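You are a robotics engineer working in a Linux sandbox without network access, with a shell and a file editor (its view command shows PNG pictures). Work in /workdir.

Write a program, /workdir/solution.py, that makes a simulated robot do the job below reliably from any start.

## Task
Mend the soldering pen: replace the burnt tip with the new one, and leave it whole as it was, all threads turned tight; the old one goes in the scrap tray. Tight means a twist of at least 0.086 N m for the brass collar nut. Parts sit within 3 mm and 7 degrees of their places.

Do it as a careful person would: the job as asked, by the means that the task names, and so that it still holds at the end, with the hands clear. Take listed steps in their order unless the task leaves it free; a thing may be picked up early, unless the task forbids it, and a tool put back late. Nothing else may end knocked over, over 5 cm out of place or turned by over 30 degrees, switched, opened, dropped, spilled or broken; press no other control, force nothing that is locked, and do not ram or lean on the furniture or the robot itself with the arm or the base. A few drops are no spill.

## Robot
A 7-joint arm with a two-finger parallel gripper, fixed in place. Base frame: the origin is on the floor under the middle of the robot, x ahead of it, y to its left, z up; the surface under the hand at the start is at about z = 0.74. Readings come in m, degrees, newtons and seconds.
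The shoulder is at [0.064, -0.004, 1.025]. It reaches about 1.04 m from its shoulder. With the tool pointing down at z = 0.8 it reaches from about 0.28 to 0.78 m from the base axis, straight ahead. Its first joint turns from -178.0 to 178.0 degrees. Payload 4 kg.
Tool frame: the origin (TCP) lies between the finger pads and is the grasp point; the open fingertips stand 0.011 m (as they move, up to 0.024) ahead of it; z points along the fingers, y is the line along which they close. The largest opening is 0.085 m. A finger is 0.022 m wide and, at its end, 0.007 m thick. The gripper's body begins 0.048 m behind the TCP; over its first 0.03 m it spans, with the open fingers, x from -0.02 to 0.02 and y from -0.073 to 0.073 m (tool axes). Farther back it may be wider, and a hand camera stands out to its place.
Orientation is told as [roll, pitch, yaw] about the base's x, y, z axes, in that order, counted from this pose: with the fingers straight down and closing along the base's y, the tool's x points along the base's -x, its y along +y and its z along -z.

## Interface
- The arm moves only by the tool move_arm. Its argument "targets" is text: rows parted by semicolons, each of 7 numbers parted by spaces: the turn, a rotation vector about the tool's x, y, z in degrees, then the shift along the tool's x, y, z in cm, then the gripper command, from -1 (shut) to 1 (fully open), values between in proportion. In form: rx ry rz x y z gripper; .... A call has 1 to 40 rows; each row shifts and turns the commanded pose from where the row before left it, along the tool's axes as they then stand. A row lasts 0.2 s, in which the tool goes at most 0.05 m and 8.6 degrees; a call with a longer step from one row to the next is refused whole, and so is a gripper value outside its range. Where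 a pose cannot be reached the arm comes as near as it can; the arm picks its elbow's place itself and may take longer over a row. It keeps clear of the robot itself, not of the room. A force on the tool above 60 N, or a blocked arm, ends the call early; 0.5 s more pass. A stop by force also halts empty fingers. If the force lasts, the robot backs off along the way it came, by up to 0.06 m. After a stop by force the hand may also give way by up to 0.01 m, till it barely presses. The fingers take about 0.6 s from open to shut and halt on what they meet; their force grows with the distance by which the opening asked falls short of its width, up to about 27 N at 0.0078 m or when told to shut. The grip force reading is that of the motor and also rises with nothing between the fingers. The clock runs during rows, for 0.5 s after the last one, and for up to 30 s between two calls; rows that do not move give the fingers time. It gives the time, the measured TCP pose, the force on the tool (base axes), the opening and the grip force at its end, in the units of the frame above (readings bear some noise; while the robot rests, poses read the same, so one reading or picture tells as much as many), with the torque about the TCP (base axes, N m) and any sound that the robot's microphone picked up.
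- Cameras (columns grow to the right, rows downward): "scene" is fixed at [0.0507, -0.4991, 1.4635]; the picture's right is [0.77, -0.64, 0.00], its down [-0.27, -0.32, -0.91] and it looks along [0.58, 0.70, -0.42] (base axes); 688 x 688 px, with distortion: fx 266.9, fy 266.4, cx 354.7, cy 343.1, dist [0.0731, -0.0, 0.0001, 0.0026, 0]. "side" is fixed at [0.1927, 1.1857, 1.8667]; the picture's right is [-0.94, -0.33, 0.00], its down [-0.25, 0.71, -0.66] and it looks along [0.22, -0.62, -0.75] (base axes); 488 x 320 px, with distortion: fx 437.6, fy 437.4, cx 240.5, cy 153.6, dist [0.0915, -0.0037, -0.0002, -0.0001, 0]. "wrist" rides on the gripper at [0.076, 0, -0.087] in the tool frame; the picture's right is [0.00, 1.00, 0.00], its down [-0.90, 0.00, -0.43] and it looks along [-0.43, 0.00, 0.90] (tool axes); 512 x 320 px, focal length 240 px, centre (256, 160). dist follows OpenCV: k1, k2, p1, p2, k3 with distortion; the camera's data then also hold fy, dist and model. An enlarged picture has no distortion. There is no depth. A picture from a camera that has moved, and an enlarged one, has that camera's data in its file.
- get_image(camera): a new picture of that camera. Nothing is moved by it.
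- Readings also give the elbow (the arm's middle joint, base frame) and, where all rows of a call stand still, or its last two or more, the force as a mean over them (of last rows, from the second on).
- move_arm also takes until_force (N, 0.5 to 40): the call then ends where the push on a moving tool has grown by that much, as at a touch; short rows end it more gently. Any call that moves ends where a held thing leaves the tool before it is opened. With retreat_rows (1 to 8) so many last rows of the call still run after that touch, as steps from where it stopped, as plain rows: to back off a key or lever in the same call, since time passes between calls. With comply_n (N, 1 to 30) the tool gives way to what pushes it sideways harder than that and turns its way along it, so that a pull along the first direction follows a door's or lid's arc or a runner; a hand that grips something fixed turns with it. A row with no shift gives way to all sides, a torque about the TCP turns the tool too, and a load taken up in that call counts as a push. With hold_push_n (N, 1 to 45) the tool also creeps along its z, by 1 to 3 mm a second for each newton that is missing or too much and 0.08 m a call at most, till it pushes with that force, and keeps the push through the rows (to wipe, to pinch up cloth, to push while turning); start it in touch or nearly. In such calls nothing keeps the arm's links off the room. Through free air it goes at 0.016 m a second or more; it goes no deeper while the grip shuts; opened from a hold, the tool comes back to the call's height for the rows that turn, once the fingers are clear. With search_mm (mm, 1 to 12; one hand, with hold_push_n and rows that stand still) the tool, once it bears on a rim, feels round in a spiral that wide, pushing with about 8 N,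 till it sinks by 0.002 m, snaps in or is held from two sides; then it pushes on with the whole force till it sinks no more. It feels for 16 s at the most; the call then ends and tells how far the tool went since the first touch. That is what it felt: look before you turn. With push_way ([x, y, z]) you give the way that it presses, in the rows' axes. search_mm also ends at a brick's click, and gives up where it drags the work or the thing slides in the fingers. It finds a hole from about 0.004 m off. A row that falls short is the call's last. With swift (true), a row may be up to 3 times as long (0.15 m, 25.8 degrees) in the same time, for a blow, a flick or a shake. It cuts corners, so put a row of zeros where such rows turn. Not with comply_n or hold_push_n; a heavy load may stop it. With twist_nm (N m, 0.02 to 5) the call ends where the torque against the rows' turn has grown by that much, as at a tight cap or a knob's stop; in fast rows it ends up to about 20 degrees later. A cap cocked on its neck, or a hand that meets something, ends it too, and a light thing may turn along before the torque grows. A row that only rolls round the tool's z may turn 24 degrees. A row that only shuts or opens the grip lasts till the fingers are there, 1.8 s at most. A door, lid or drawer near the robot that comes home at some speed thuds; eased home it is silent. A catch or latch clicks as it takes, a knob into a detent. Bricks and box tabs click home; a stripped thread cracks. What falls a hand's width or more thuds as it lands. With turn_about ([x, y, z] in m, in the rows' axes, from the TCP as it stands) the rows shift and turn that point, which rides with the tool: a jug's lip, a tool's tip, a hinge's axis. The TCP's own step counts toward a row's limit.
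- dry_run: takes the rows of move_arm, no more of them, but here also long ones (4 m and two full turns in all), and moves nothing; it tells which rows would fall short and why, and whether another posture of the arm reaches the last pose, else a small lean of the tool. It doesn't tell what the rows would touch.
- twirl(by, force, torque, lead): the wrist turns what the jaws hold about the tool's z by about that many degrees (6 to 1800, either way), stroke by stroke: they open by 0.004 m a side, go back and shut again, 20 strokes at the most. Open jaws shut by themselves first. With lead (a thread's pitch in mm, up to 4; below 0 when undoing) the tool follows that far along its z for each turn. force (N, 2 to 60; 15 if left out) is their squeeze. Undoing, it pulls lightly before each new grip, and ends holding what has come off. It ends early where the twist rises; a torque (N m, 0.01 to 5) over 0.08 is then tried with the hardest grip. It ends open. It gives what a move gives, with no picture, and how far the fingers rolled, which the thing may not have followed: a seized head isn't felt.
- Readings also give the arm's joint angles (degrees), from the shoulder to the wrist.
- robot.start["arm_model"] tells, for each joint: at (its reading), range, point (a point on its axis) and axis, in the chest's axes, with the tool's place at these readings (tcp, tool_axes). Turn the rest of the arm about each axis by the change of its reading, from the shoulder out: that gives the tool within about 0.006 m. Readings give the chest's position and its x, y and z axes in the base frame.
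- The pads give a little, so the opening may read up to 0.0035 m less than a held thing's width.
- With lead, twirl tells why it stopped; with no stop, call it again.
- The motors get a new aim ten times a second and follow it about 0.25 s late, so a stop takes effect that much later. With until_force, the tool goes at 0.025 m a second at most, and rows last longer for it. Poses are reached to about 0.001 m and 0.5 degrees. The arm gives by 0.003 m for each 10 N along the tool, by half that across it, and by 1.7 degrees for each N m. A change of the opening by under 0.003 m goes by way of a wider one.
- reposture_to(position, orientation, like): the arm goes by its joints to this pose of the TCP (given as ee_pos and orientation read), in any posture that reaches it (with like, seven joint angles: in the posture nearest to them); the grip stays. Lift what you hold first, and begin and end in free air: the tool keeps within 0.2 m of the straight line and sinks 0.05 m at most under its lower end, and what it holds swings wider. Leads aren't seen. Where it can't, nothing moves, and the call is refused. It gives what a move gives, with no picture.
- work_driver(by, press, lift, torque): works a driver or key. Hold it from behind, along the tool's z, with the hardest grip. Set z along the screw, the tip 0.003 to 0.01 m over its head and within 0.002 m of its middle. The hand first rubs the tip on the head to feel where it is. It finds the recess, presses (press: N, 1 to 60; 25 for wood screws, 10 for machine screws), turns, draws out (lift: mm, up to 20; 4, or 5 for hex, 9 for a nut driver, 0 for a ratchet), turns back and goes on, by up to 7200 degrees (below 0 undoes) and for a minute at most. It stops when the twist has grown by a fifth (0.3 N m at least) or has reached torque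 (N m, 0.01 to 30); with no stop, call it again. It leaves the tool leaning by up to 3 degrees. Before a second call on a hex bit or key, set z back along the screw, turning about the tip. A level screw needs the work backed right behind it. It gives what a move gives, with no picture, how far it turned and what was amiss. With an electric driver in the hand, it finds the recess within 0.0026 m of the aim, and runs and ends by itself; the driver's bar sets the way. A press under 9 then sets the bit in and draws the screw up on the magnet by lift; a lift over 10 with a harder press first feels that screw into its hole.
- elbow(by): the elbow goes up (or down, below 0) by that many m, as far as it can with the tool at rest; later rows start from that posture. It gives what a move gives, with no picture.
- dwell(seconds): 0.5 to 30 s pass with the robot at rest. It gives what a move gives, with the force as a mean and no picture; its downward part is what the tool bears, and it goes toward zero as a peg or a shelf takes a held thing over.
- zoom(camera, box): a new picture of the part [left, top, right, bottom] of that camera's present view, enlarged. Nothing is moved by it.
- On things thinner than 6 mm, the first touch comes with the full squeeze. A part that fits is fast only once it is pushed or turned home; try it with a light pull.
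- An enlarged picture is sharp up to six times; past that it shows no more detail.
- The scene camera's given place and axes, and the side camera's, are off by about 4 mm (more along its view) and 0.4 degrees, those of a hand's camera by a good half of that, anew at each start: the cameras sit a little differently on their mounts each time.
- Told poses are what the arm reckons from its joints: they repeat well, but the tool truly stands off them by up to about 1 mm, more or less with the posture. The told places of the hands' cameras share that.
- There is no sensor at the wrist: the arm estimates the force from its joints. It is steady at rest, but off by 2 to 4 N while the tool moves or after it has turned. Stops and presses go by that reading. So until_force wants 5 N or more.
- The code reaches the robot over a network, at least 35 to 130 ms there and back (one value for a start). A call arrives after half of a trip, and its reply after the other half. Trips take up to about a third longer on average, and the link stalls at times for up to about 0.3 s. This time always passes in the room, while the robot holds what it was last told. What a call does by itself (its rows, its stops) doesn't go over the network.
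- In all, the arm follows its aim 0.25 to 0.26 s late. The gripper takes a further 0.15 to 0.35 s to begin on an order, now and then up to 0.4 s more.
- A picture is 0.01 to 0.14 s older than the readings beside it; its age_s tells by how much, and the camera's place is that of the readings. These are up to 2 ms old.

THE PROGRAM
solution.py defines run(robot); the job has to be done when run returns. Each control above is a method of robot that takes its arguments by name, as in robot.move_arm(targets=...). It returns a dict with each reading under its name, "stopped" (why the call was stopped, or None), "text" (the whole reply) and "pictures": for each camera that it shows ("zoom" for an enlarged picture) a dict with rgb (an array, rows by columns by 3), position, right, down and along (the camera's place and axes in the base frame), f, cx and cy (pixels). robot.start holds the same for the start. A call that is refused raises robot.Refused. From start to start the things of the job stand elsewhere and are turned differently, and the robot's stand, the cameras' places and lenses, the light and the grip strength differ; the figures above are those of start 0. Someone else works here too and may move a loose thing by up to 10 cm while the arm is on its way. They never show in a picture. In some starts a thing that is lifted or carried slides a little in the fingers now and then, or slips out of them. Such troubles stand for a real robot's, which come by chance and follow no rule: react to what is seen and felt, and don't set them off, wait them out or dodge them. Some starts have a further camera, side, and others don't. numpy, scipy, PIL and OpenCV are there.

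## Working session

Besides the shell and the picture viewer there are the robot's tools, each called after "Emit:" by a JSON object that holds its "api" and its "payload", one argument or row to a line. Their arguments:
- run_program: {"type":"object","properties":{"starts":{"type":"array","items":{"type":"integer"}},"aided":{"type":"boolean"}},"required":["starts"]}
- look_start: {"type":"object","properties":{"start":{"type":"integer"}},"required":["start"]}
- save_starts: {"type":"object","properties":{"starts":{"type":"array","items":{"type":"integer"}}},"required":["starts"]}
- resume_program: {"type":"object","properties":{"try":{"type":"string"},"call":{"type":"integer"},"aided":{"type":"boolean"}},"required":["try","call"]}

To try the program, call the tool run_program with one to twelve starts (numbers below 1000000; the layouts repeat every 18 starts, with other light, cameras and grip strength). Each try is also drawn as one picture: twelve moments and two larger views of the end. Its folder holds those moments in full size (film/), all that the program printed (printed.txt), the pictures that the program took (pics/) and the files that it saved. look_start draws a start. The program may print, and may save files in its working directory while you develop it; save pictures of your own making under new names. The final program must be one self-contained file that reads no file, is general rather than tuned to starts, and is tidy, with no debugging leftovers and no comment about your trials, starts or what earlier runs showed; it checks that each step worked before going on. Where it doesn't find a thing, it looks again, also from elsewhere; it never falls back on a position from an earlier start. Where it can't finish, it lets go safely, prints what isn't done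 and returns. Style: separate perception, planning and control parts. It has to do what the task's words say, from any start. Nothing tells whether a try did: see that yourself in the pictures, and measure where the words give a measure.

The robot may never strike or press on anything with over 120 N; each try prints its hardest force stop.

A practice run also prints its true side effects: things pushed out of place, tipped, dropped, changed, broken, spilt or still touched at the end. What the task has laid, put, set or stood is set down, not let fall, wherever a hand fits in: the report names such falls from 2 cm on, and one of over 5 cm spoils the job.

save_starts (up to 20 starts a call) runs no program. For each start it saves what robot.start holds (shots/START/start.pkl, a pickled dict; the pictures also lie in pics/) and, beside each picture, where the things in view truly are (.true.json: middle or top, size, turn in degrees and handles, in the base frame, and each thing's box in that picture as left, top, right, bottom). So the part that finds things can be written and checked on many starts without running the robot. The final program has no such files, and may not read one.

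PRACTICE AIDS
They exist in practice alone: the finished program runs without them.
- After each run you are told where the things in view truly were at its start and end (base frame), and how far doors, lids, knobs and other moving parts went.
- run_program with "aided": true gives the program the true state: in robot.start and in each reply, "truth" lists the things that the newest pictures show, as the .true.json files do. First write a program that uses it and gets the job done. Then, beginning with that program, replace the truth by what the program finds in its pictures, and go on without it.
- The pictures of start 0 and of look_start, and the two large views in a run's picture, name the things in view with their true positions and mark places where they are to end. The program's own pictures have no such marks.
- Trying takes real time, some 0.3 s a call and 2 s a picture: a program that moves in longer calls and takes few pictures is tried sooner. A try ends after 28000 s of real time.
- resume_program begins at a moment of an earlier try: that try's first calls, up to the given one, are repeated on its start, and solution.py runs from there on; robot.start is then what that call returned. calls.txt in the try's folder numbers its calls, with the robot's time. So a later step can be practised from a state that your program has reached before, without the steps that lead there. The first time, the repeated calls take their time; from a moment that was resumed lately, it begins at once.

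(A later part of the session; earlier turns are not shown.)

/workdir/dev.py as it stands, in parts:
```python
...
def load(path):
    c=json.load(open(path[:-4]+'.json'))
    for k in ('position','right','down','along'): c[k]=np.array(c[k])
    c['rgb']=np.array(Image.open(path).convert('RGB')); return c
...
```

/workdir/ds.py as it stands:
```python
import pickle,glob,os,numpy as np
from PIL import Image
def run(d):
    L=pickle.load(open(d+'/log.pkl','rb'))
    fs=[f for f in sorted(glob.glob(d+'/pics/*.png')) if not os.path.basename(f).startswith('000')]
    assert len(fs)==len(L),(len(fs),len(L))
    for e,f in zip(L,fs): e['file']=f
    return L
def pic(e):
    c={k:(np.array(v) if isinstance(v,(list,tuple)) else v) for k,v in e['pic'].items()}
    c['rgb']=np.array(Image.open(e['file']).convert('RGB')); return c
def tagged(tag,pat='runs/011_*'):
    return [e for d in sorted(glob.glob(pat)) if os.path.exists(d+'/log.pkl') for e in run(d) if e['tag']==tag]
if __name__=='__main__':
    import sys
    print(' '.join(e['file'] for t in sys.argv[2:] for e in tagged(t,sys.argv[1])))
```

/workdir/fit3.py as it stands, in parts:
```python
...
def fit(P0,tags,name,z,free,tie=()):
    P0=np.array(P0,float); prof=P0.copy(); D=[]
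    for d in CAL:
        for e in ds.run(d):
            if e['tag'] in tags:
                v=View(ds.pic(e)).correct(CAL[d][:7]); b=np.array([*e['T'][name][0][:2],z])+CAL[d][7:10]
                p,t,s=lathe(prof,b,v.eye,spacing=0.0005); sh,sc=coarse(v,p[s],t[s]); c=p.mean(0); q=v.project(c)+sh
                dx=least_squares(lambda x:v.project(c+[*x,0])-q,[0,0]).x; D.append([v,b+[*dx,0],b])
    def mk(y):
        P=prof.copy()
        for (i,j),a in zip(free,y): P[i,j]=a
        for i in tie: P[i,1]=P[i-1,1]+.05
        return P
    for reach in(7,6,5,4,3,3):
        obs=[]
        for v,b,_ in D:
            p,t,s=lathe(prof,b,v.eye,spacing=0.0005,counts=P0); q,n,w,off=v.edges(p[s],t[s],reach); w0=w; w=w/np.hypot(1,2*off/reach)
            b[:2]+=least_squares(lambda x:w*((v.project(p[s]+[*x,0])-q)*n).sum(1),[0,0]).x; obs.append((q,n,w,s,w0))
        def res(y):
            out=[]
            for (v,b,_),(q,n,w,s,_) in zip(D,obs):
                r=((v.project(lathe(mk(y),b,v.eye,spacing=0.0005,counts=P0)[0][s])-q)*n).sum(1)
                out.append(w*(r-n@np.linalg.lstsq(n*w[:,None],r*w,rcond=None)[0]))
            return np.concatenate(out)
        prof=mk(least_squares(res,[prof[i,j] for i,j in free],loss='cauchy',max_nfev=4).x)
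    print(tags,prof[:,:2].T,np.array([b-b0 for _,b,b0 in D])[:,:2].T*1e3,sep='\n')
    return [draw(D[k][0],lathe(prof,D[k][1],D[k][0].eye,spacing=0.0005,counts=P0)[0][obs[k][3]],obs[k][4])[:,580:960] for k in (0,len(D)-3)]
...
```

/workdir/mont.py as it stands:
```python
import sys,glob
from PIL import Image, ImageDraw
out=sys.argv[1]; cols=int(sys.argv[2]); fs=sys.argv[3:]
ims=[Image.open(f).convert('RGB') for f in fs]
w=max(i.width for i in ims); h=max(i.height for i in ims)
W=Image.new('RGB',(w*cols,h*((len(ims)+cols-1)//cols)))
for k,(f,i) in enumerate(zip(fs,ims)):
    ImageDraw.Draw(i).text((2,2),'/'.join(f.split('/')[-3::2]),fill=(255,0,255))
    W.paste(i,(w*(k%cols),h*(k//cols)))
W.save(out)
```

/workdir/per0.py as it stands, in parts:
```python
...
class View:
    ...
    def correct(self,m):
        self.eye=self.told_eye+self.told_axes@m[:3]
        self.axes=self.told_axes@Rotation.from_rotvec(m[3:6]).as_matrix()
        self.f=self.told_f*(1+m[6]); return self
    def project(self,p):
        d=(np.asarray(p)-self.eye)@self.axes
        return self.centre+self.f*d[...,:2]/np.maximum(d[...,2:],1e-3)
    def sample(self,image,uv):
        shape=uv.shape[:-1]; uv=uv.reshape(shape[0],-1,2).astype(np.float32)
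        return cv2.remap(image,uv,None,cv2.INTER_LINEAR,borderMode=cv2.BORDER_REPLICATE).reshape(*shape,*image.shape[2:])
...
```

View /tmp/m.png

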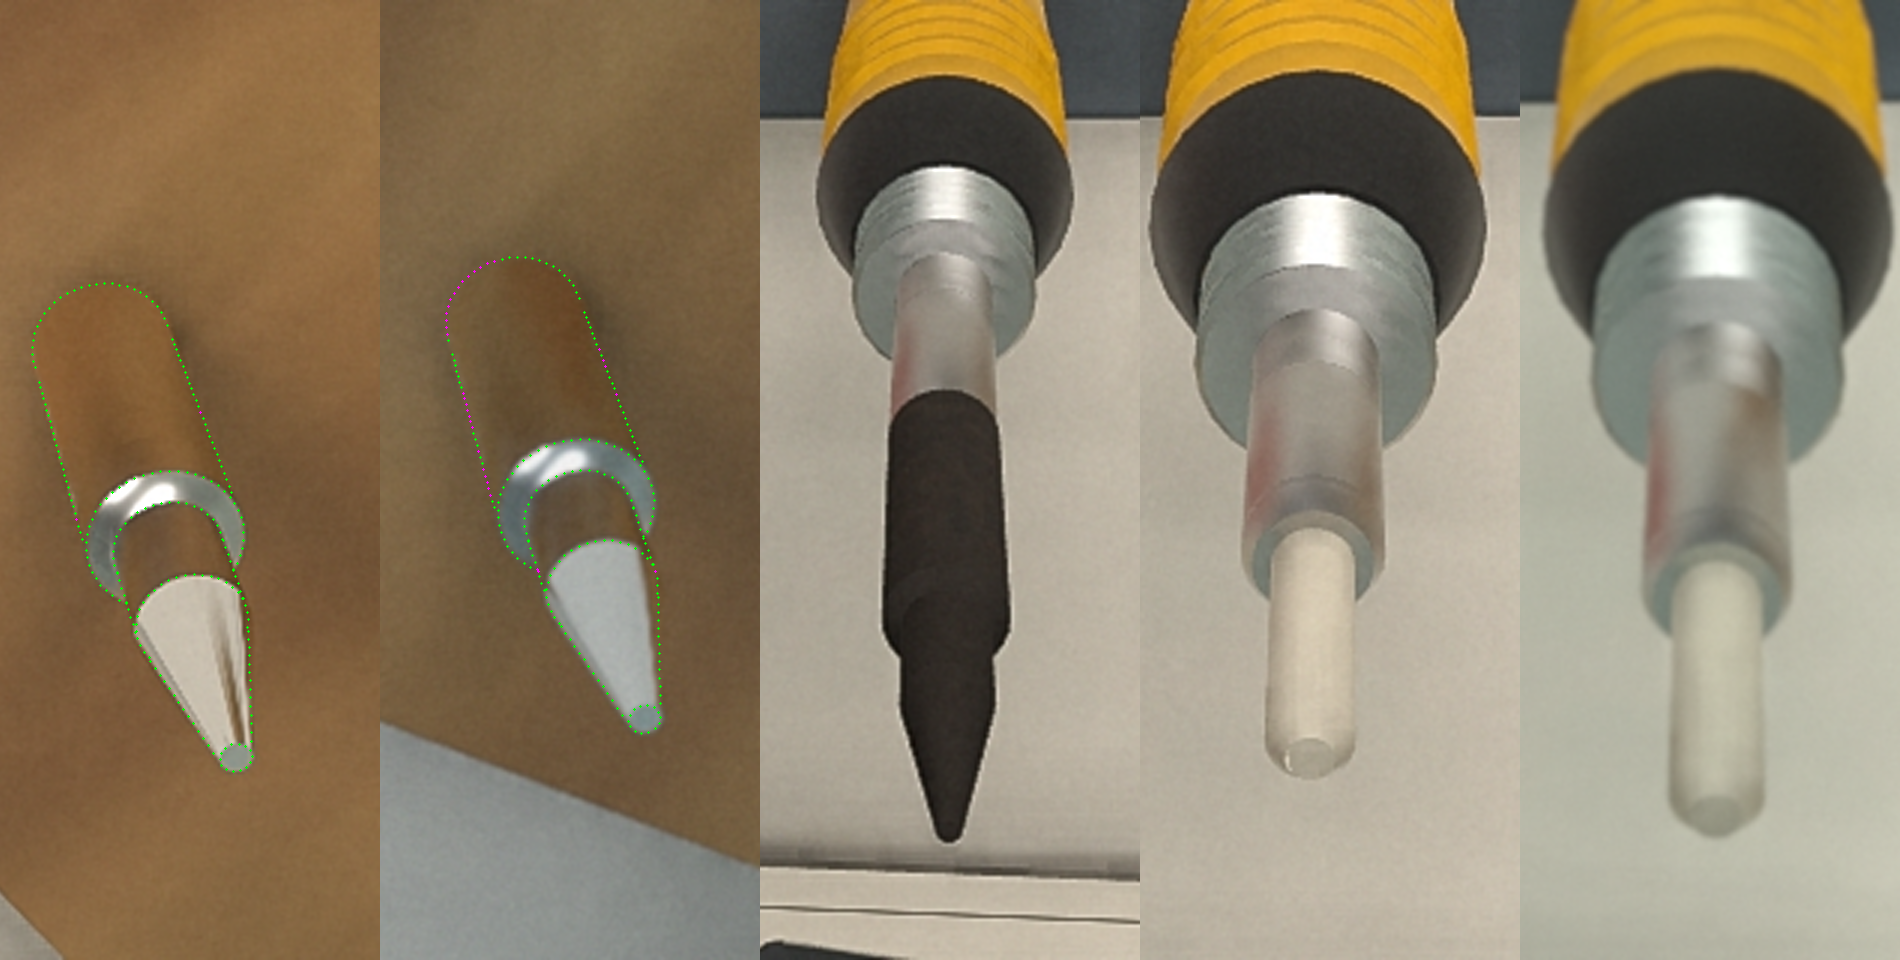

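View /tmp/m2.png

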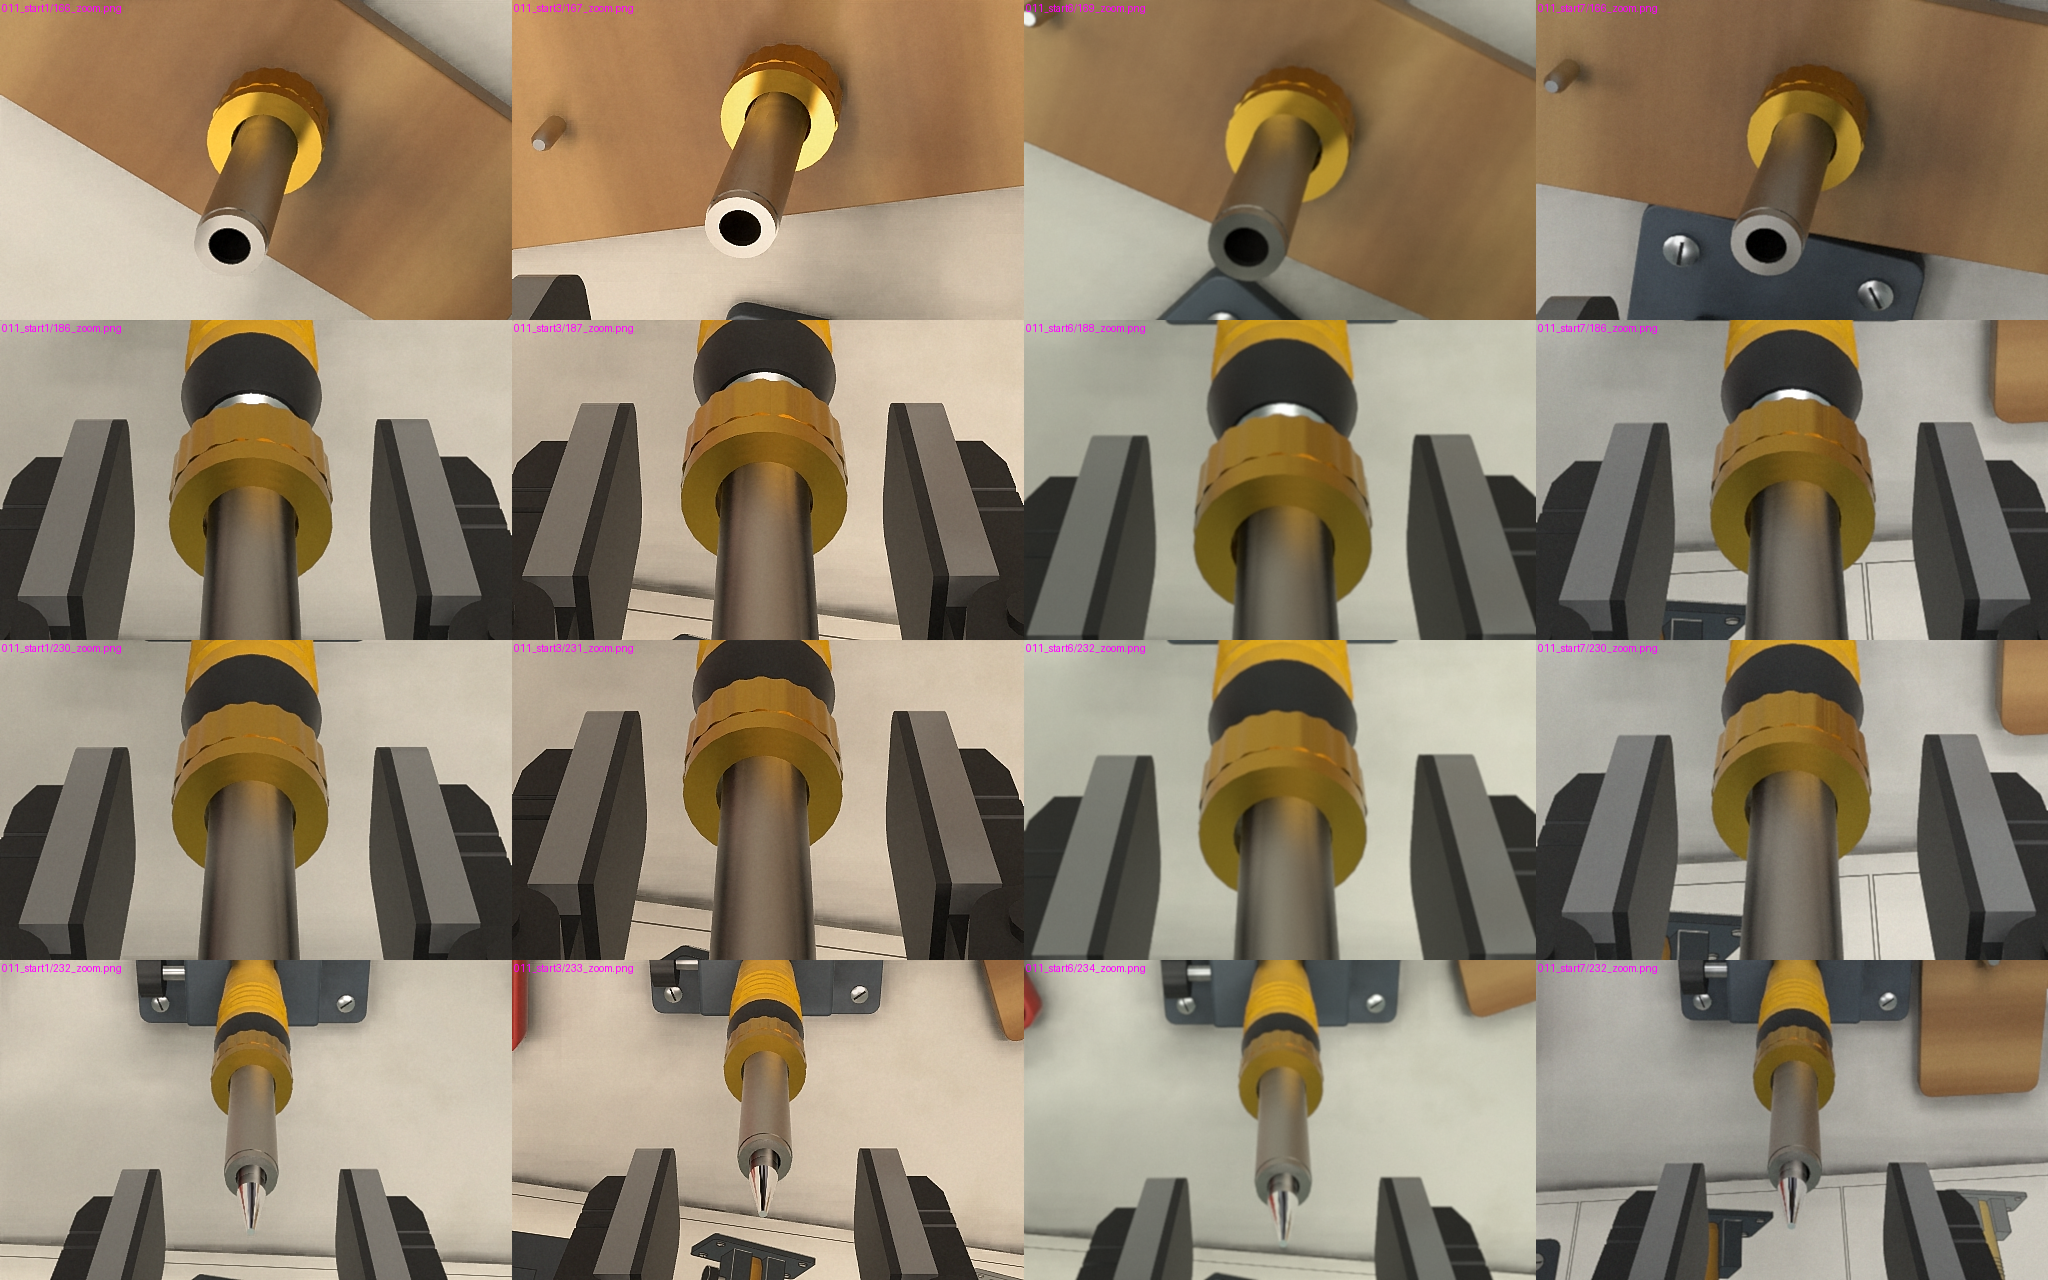

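```bash
cd /workdir && sed -i "s/b=np.array(\[\*e\['T'\]\[name\]\[0\]\[:2\],z\])/b=np.array([*(ds.run(d)[3] if name=='nut' else e)['T'][name][0][:2],z])/" fit3.py && cat >> fit3.py <<'E'
ST=[(11.1,0,1,0),(10.7,10.5,0,0),(10.7,13,1,0),(5.6,13.1,0,1),(5.6,49,0,0),(5.5,51,1,0),(3.15,51.1,1,0)]
ims=ims[2:]+fit(ST,('bar0.03','bar-0.03'),'bar',0.75,[(0,0),(0,1),(2,0),(2,1),(3,0),(4,0),(5,0),(5,1),(6,0)],(3,6))
Image.fromarray(np.hstack(ims)).save('/tmp/m.png')
E
python3 fit3.py; cut -c1-250 runs/009_start4/printed.txt | tail -60
```

```text
('new0', 'new0.03', 'new-0.03')
[[ 3.97  4.05  2.81  2.74  0.73]
 [ 0.   24.18 25.23 32.83 45.29]]
[[ 0.25  0.39  0.54 -0.26 -0.41 -0.22 -0.04 -0.14 -0.22  0.16 -0.19 -0.29 -0.24  0.25 -0.3  -0.49 -0.26  0.19 -0.04 -0.17 -0.13]
 [-0.25 -0.29 -0.05  0.04  0.04 -0.14  0.41  0.37  0.35  0.4   0.1   0.4   0.15  0.11  0.    0.2   0.4   0.35 -0.36 -0.45 -0.32]]
('old',)
[[ 3.93  3.98  3.29  2.9   0.96]
 [ 0.   23.78 25.96 30.56 44.3 ]]
[[-0.35  0.26 -0.89 -1.   -0.43 -0.52 -0.44]
 [ 0.31  0.45  0.44  0.11 -1.11  0.57 -0.44]]
('bare',)
[[ 11.45   8.6    7.54   7.42   3.93   3.79   2.28   2.23   1.24]
 [-45.   -34.   -33.57 -24.09 -24.04   0.33   0.38  17.    18.77]]
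[[-0.06 -0.07 -0.27 -0.02 -0.19 -0.19  0.02]
 [-0.12  0.05 -0.02  0.03 -0.14 -0.03 -0.02]]
('bar0.03', 'bar-0.03')
[[ 13.69  10.7   13.54   7.08   5.47   6.49   3.67]
 [-59.69  10.5  -39.11 -39.06  49.    17.9   17.95]]
[[-0.07 -0.29 -0.3  -0.38  1.02  0.81  0.72  0.26  0.12  0.05 -0.26 -0.57  0.78  0.23]
 [-0.02 -0.25 -0.84 -1.44 -0.16 -0.14  0.24  0.1   0.32  0.43 -0.42 -0.53 -0.8  -0.9 ]]
turn 523.0 [-0.1, 0.1, -74.8] [0.31, -0.06, -0.01] [-1.6, -1.7, 1.8] 0.0216 34.4 128.0 [0.45, 0.3, 0.875] None []
turn 523.8 [-0.1, 0.1, -77.7] [0.23, -0.18, 0.05] [-2.3, -0.8, 2.0] 0.0211 34.9 128.0 [0.45, 0.3, 0.875] None []
turn 524.5 [-0.1, 0.1, -80.6] [0.25, -0.16, 0.04] [-2.4, -1.2, 2.0] 0.0211 34.5 128.0 [0.45, 0.3, 0.875] None []
turn 525.2 [-0.1, 0.1, -83.8] [0.2, -0.17, -0.08] [-2.0, -0.2, 1.9] 0.0209 34.6 128.0 [0.45, 0.3, 0.875] None []
turn 526.0 [-0.1, 0.1, -86.7] [0.34, -0.26, 0.1] [-2.5, -1.0, 2.5] 0.0209 34.7 127.0 [0.45, 0.3, 0.875] None []
turn 526.7 [-0.2, 0.1, -89.4] [0.14, -0.22, 0.26] [-2.8, -0.9, 2.9] 0.0204 34.7 127.0 [0.45, 0.3, 0.875] None []
turn 527.5 [-0.2, 0.1, -92.5] [0.24, -0.04, 0.23] [-2.1, -1.3, 2.8] 0.0209 35.0 125.0 [0.45, 0.3, 0.875] None []
turn 528.2 [-0.2, 0.1, -95.3] [0.14, -0.24, 0.37] [-2.8, -0.5, 2.3] 0.0209 34.4 123.0 [0.45, 0.3, 0.875] None []
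turn 528.9 [-0.2, 0.1, -98.3] [0.19, -0.22, 0.18] [-2.7, -0.9, 1.5] 0.0209 34.4 121.0 [0.45, 0.3, 0.875] None []
turn 529.7 [-0.2, 0.1, -101.2] [0.14, -0.12, 0.4] [-1.9, -0.3, 1.6] 0.0209 35.1 119.0 [0.45, 0.3, 0.875] None []
turn 530.4 [-0.3, 0.1, -104.2] [0.12, -0.12, 0.25] [-2.7, -0.4, 1.5] 0.0209 34.5 116.0 [0.45, 0.3, 0.875] None []
turn 531.2 [-0.3, 0.1, -107.2] [0.26, -0.17, 0.21] [-2.4, -0.6, 0.4] 0.0211 35.3 116.0 [0.45, 0.3, 0.875] None []
turn 531.9 [-0.3, 0.1, -110.4] [0.12, -0.24, 0.35] [-2.8, -0.3, 1.1] 0.0211 34.7 115.0 [0.45, 0.3, 0.875] None []
turn 532.6 [-0.2, 0.0, -113.4] [0.19, -0.23, 0.1] [-2.8, -0.5, 1.8] 0.0216 35.2 115.0 [0.45, 0.3, 0.875] None []
turn 533.4 [-0.2, 0.0, -116.7] [0.28, -0.31, 0.15] [-2.9, -0.5, 2.6] 0.0216 34.2 115.0 [0.45, 0.3, 0.875] None []
turn 534.1 [-0.2, 0.0, -119.7] [0.31, -0.31, 0.08] [-3.4, -1.1, 1.2] 0.0216 34.7 115.0 [0.45, 0.3, 0.875] None []
turn 534.9 [-0.2, 0.0, -122.5] [0.32, -0.19, 0.13] [-2.5, -1.6, 1.5] 0.0216 34.9 115.0 [0.45, 0.3, 0.875] None []
turn 535.6 [-0.3, 0.0, -125.7] [0.29, -0.29, 0.12] [-3.3, -1.6, 1.3] 0.0216 34.9 115.0 [0.45, 0.3, 0.875] None []
turn 536.4 [-0.3, 0.0, -128.7] [0.3, -0.15, -0.1] [-3.3, -1.2, 1.6] 0.0211 34.6 115.0 [0.45, 0.3, 0.875] None []
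turn 537.1 [-0.3, 0.0, -131.7] [0.28, -0.33, 0.01] [-3.8, -1.0, 1.2] 0.0211 35.5 115.0 [0.45, 0.3, 0.875] None []
turn 538.0 [-0.3, 0.0, -134.7] [0.28, -0.36, 0.06] [-4.1, -1.1, 2.4] 0.0209 35.2 115.0 [0.45, 0.3, 0.875] None []
turn 538.8 [0.0, 0.0, -137.4] [0.43, -0.4, 0.17] [-3.6, -1.9, 2.4] 0.0204 34.5 115.0 [0.45, 0.3, 0.875] None []
turn 539.5 [0.0, 0.0, -140.3] [0.43, -0.24, 0.31] [-3.5, -2.0, 3.1] 0.0209 34.8 114.0 [0.45, 0.3, 0.875] None []
turn 540.2 [-0.1, 0.0, -143.2] [0.34, -0.12, 0.38] [-3.0, -1.9, 3.0] 0.0209 34.6 114.0 [0.45, 0.3, 0.875] None []
turn 541.0 [-0.1, 0.0, -146.3] [0.41, -0.2, 0.28] [-2.2, -1.9, 2.4] 0.0211 34.8 114.0 [0.45, 0.3, 0.875] None []
open 542.1 [-0.1, 0.0, -147.0] [0.32, -0.24, -0.05] [-3.1, -1.7, 1.9] 0.0349 0.0 114.0 [0.45, 0.3, 0.875] None []
dwell 543.1 [-0.1, 0.0, -147.0] [0.3, -0.26, -0.08] [-3.1, -1.6, 2.0] 0.0349 0.1 114.0 [0.45, 0.3, 0.875] None []
dwell 544.2 [-0.1, 0.0, -147.0] [0.35, -0.21, -0.09] [-2.9, -1.6, 1.7] 0.0349 0.0 114.0 [0.45, 0.3, 0.875] None []
dwell 545.2 [-0.1, 0.0, -147.0] [0.33, -0.25, -0.08] [-3.0, -1.6, 1.9] 0.0349 0.0 114.0 [0.45, 0.3, 0.875] None []
grip 546.4 [-0.1, 0.0, -147.0] [0.35, -0.21, -0.11] [-2.8, -1.6, 2.1] 0.0211 34.8 114.0 [0.45, 0.3, 0.875] None []
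undo 547.1 [0.0, 0.0, -144.0] [0.19, -0.22, -0.12] [-3.1, -1.0, 1.8] 0.0211 35.2 114.0 [0.45, 0.3, 0.875] None []
undo 547.9 [0.0, 0.0, -141.1] [0.25, -0.25, -0.23] [-3.5, -1.1, 1.5] 0.0209 34.4 114.0 [0.45, 0.3, 0.875] None []
undo 548.6 [0.0, 0.0, -138.3] [0.36, -0.1, -0.18] [-3.1, -1.5, 1.9] 0.0204 34.6 114.0 [0.45, 0.3, 0.875] None []
undo 549.3 [0.0, 0.0, -135.5] [0.41, -0.1, -0.24] [-3.1, -1.7, 1.2] 0.0209 34.9 114.0 [0.45, 0.3, 0.875] None []
undo 550.1 [0.0, 0.0, -132.5] [0.32, -0.28, -0.23] [-3.8, -1.9, 1.7] 0.0209 35.2 116.0 [0.45, 0.3, 0.875] None []
undo 550.8 [0.0, 0.0, -129.6] [0.47, -0.12, -0.32] [-3.0, -1.4, 1.1] 0.0209 34.8 119.0 [0.45, 0.3, 0.875] None []
undo 551.5 [0.0, 0.0, -126.5] [0.36, -0.31, -0.27] [-2.5, -1.7, 1.6] 0.0209 34.7 122.0 [0.45, 0.3, 0.875] None []
undo 552.3 [0.0, 0.0, -123.6] [0.42, -0.27, -0.18] [-4.2, -2.4, 2.5] 0.0209 35.1 125.0 [0.45, 0.3, 0.875] None []
undo 553.0 [0.0, 0.0, -120.4] [0.3, -0.14, -0.1] [-3.4, -0.9, 2.1] 0.0209 35.5 128.0 [0.45, 0.3, 0.875] None []
undo 553.8 [0.0, 0.0, -117.1] [0.32, -0.27, -0.23] [-3.4, -1.2, 1.3] 0.0209 34.9 131.0 [0.45, 0.3, 0.875] None []
undo 554.5 [0.0, 0.0, -114.2] [0.55, -0.16, -0.36] [-1.7, -2.2, 0.8] 0.0209 35.2 134.0 [0.45, 0.3, 0.875] None []
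undo 555.2 [0.0, 0.0, -111.2] [0.23, -0.08, -0.1] [-2.0, -1.2, 0.9] 0.0209 34.9 137.0 [0.45, 0.3, 0.875] None []
undo 556.0 [0.0, 0.0, -108.1] [0.42, -0.22, 0.02] [-1.7, -1.6, 1.0] 0.0209 35.2 140.0 [0.45, 0.3, 0.875] None []
undo 556.7 [0.1, 0.0, -105.2] [0.49, -0.08, -0.23] [-1.4, -2.4, 2.0] 0.0209 34.4 143.0 [0.45, 0.3, 0.875] None []
undo 557.5 [0.1, 0.0, -102.2] [0.44, -0.2, -0.13] [-2.2, -1.8, 1.7] 0.0209 34.9 146.0 [0.45, 0.3, 0.875] None []
undo 558.2 [0.1, 0.0, -99.0] [0.29, -0.27, 0.09] [-2.7, -1.4, 1.6] 0.0209 34.7 150.0 [0.45, 0.3, 0.875] None []
undo 559.0 [0.1, 0.0, -96.0] [0.2, -0.15, -0.17] [-2.8, 0.0, 1.0] 0.0209 35.0 153.0 [0.45, 0.3, 0.875] None []
undo 559.7 [0.1, 0.0, -92.9] [0.36, -0.17, -0.02] [-2.2, -1.3, 1.3] 0.0209 34.9 156.0 [0.45, 0.3, 0.875] None []
undo 560.4 [0.1, 0.0, -90.1] [0.26, -0.04, -0.05] [-2.0, -0.4, 1.5] 0.0209 34.9 159.0 [0.45, 0.3, 0.875] None []
undo 561.2 [0.2, 0.0, -87.0] [0.23, -0.31, -0.08] [-2.8, -0.9, 2.0] 0.0209 35.6 162.0 [0.45, 0.3, 0.875] None []
undo 561.9 [0.2, 0.0, -84.1] [0.31, -0.26, 0.03] [-3.0, -1.3, 2.3] 0.0209 34.6 165.0 [0.45, 0.3, 0.875] None []
undo 562.7 [0.2, 0.0, -81.3] [0.18, -0.22, -0.05] [-2.6, -1.3, 2.7] 0.0209 34.1 167.0 [0.45, 0.3, 0.875] None []
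undo 563.4 [0.2, 0.0, -78.0] [0.24, -0.19, 0.01] [-2.9, -0.7, 1.8] 0.0209 34.9 171.0 [0.45, 0.3, 0.876] None []
undo 564.1 [0.2, -0.1, -75.1] [0.17, -0.24, 0.0] [-2.4, -0.2, 2.1] 0.0209 34.7 174.0 [0.45, 0.3, 0.876] None []
undo 564.9 [0.2, -0.1, -72.1] [0.26, -0.14, -0.1] [-2.4, -1.5, 2.2] 0.0209 34.9 177.0 [0.45, 0.3, 0.876] None []
undo 565.6 [0.2, -0.1, -69.0] [0.26, 0.02, -0.05] [-2.1, -1.8, 1.3] 0.0209 34.6 180.0 [0.45, 0.3, 0.876] None []
undo 566.4 [0.3, -0.1, -65.9] [0.32, -0.02, -0.05] [-1.7, -1.8, 1.3] 0.0209 34.9 -177.0 [0.45, 0.3, 0.876] None []
undo 567.1 [0.3, -0.1, -63.2] [0.36, -0.13, -0.08] [-1.5, -2.0, 0.8] 0.0209 34.5 -174.0 [0.45, 0.3, 0.876] None []
undo 567.8 [0.3, -0.1, -60.3] [0.37, -0.13, -0.08] [-1.5, -2.7, 1.0] 0.0209 34.4 -172.0 [0.45, 0.3, 0.876] None []
undo 568.6 [0.3, -0.1, -57.0] [0.43, -0.07, -0.01] [-0.6, -2.0, 0.5] 0.0209 35.1 -168.0 [0.45, 0.3, 0.876] None []
```

View /tmp/m.png

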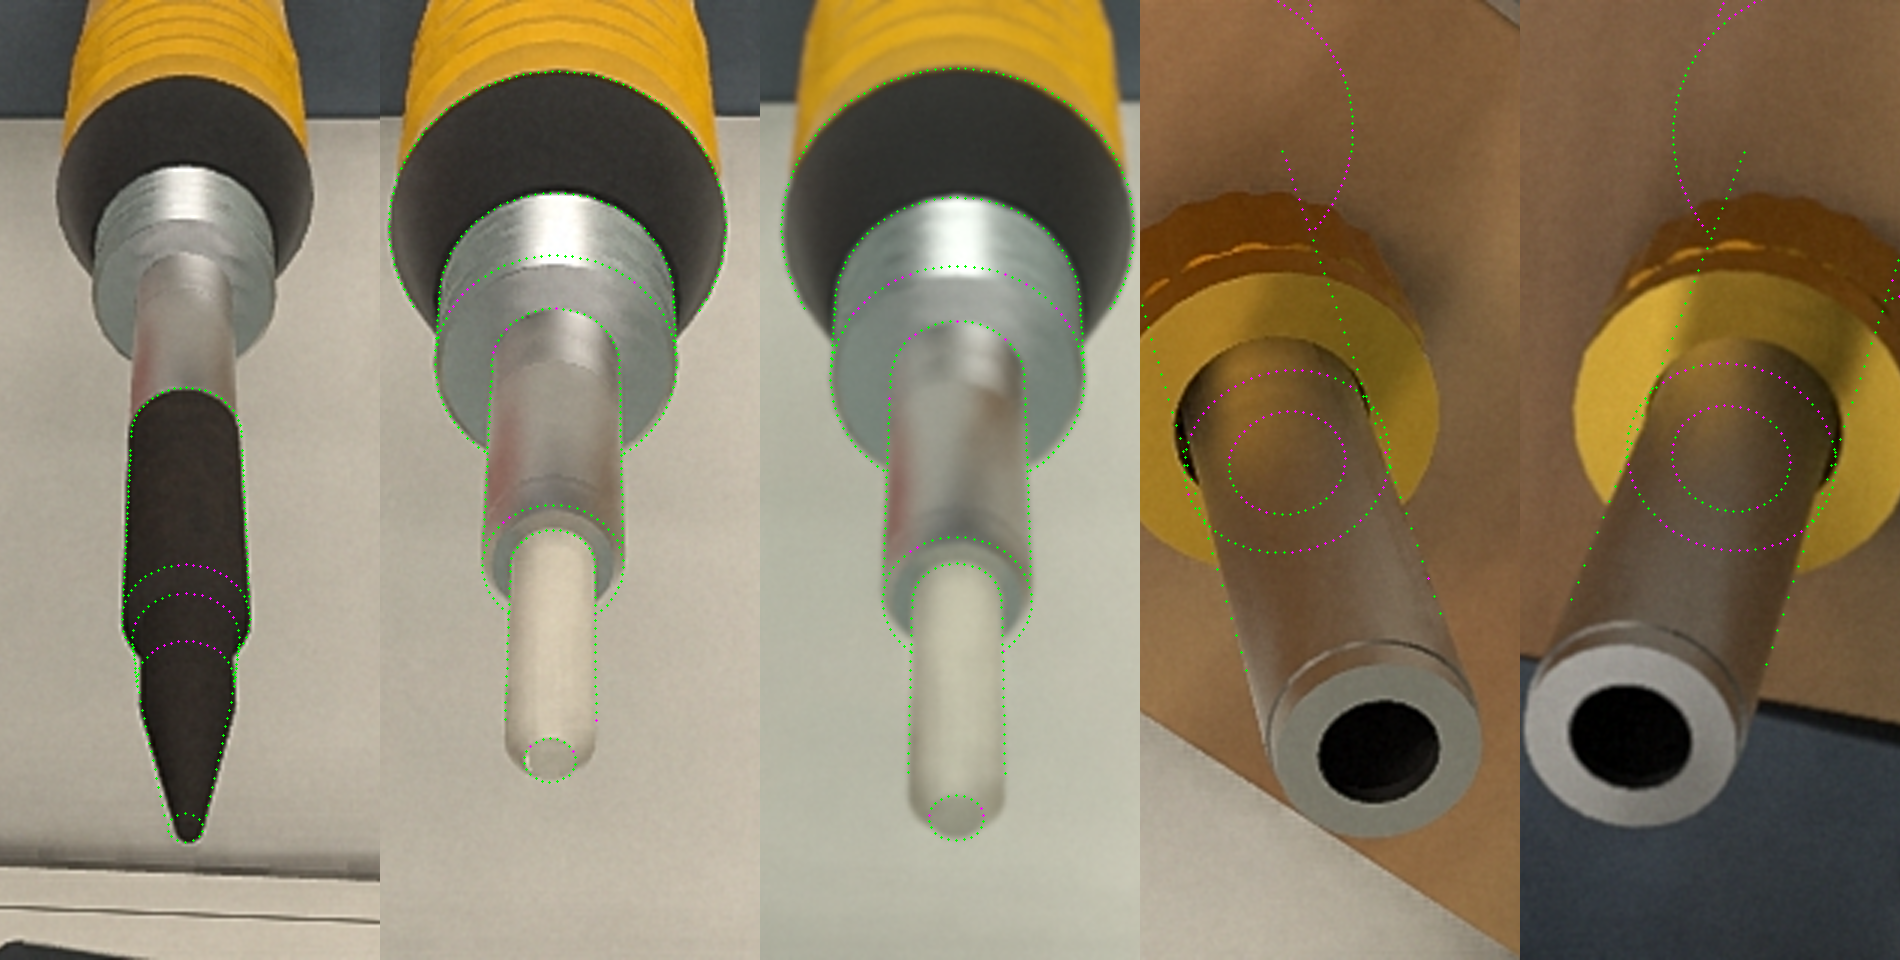

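```bash
cd /workdir && python3 - <<'E'
from per0 import *
import ds,pickle,json,glob
np.set_printoptions(precision=2,suppress=True,linewidth=220)
def white(rgb):
    px=rgb[::4,::4].reshape(-1,3); px=px[px.min(1)>0.7*px.max(1)]
    b=px.sum(1); return np.median(px[b>=np.percentile(b,60)],0)
def f(c): return np.array([c.mean(),c[1]/c[0],c[2]/c[0]])
_,CAL=pickle.load(open('fit2.pkl','rb'))
for d in CAL:
  L=ds.run(d); T=L[3]['T']
  for e in L:
    if e['tag'] in('over','new_far','tray_done'):
        v=View(ds.pic(e)).correct(CAL[d][:7]); W=white(v.rgb); n=v.rgb/W
        pen=T['nut'][0][:2]
        def at(P): return np.median(v.sample(n,v.project(np.array(P,float))),0)
        y=np.radians(T['rest'][1]+90); r=np.array(T['rest'][0][:2])
        wood=v.sample(n,v.project(np.array([[*(r+s*np.array([np.cos(y),np.sin(y)])+0.018*np.array([np.sin(y),-np.cos(y)])),0.75] for s in np.linspace(-.08,.08,40)])))
        wf=np.array([f(c) for c in wood])
        if e['tag']=='over': print(d[-8:],W.round(),'handle',f(at([[*pen,z] for z in(.79,.8,.81,.82)])),'clamp',f(at([[pen[0]-0.02,pen[1]+s,.745] for s in(-.02,0,.02)])),'tray',f(at([T['tray'][0]])),'wood',np.percentile(wf,10,0),np.percentile(wf,90,0))
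        else: print('   ',e['tag'],W.round())
print([tuple(white(pickle.load(open(f'shots/{s}/start.pkl','rb'))['pictures']['wrist']['rgb'].astype(float)).astype(int).tolist()) for s in range(18)])
E
python3 mont.py /tmp/m.png 4 $(for s in 4 5 8 10 11 12 13 14 15 16 17 3; do echo shots/$s/pics/*wrist.png; done)
```

```text
1_start0 [199. 193. 175.] handle [0.51 0.73 0.11] clamp [0.34 1.08 1.21] tray [0.49 0.42 0.4 ] wood [0.5  0.74 0.49] [0.63 0.8  0.56]
1_start1 [226. 216. 197.] handle [0.52 0.76 0.18] clamp [0.35 1.07 1.19] tray [0.5  0.44 0.43] wood [0.52 0.75 0.52] [0.68 0.81 0.59]
    tray_done [199. 190. 174.]
    new_far [178. 170. 159.]
_start13 [160. 161. 149.] handle [0.58 0.76 0.14] clamp [0.38 1.1  1.21] tray [0.55 0.47 0.46] wood [0.56 0.76 0.54] [0.72 0.83 0.62]
    tray_done [173. 176. 164.]
    new_far [175. 178. 168.]
1_start2 [194. 192. 174.] handle [0.52 0.73 0.16] clamp [0.36 1.09 1.22] tray [0.48 0.43 0.39] wood [0.5  0.74 0.49] [0.65 0.8  0.55]
    tray_done [192. 191. 173.]
    new_far [168. 167. 153.]
1_start3 [223. 207. 185.] handle [0.59 0.76 0.17] clamp [0.37 1.06 1.14] tray [0.54 0.47 0.45] wood [0.54 0.75 0.51] [0.69 0.81 0.59]
    tray_done [223. 207. 185.]
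    new_far [240. 223. 201.]
1_start6 [195. 195. 179.] handle [0.57 0.75 0.17] clamp [0.33 1.09 1.2 ] tray [0.46 0.44 0.42] wood [0.52 0.74 0.49] [0.66 0.8  0.56]
    tray_done [194. 194. 178.]
    new_far [181. 181. 166.]
1_start7 [217. 214. 206.] handle [0.56 0.76 0.18] clamp [0.33 1.09 1.22] tray [0.45 0.41 0.38] wood [0.49 0.75 0.52] [0.66 0.82 0.57]
    tray_done [211. 210. 201.]
    new_far [207. 206. 198.]
1_start9 [163. 167. 163.] handle [0.41 0.81 0.41] clamp [0.37 1.11 1.25] tray [0.54 0.46 0.45] wood [0.51 0.75 0.53] [0.66 0.81 0.6 ]
    tray_done [166. 170. 168.]
    new_far [166. 171. 169.]
[(204, 199, 184), (194, 186, 172), (183, 182, 166), (207, 192, 173), (250, 246, 242), (215, 212, 195), (193, 192, 178), (199, 197, 194), (185, 185, 182), (151, 155, 151), (218, 203, 184), (203, 206, 193), (197, 189, 167), (167, 169, 157), (209, 200, 188), (171, 171, 167), (217, 217, 211), (162, 167, 155)]
```

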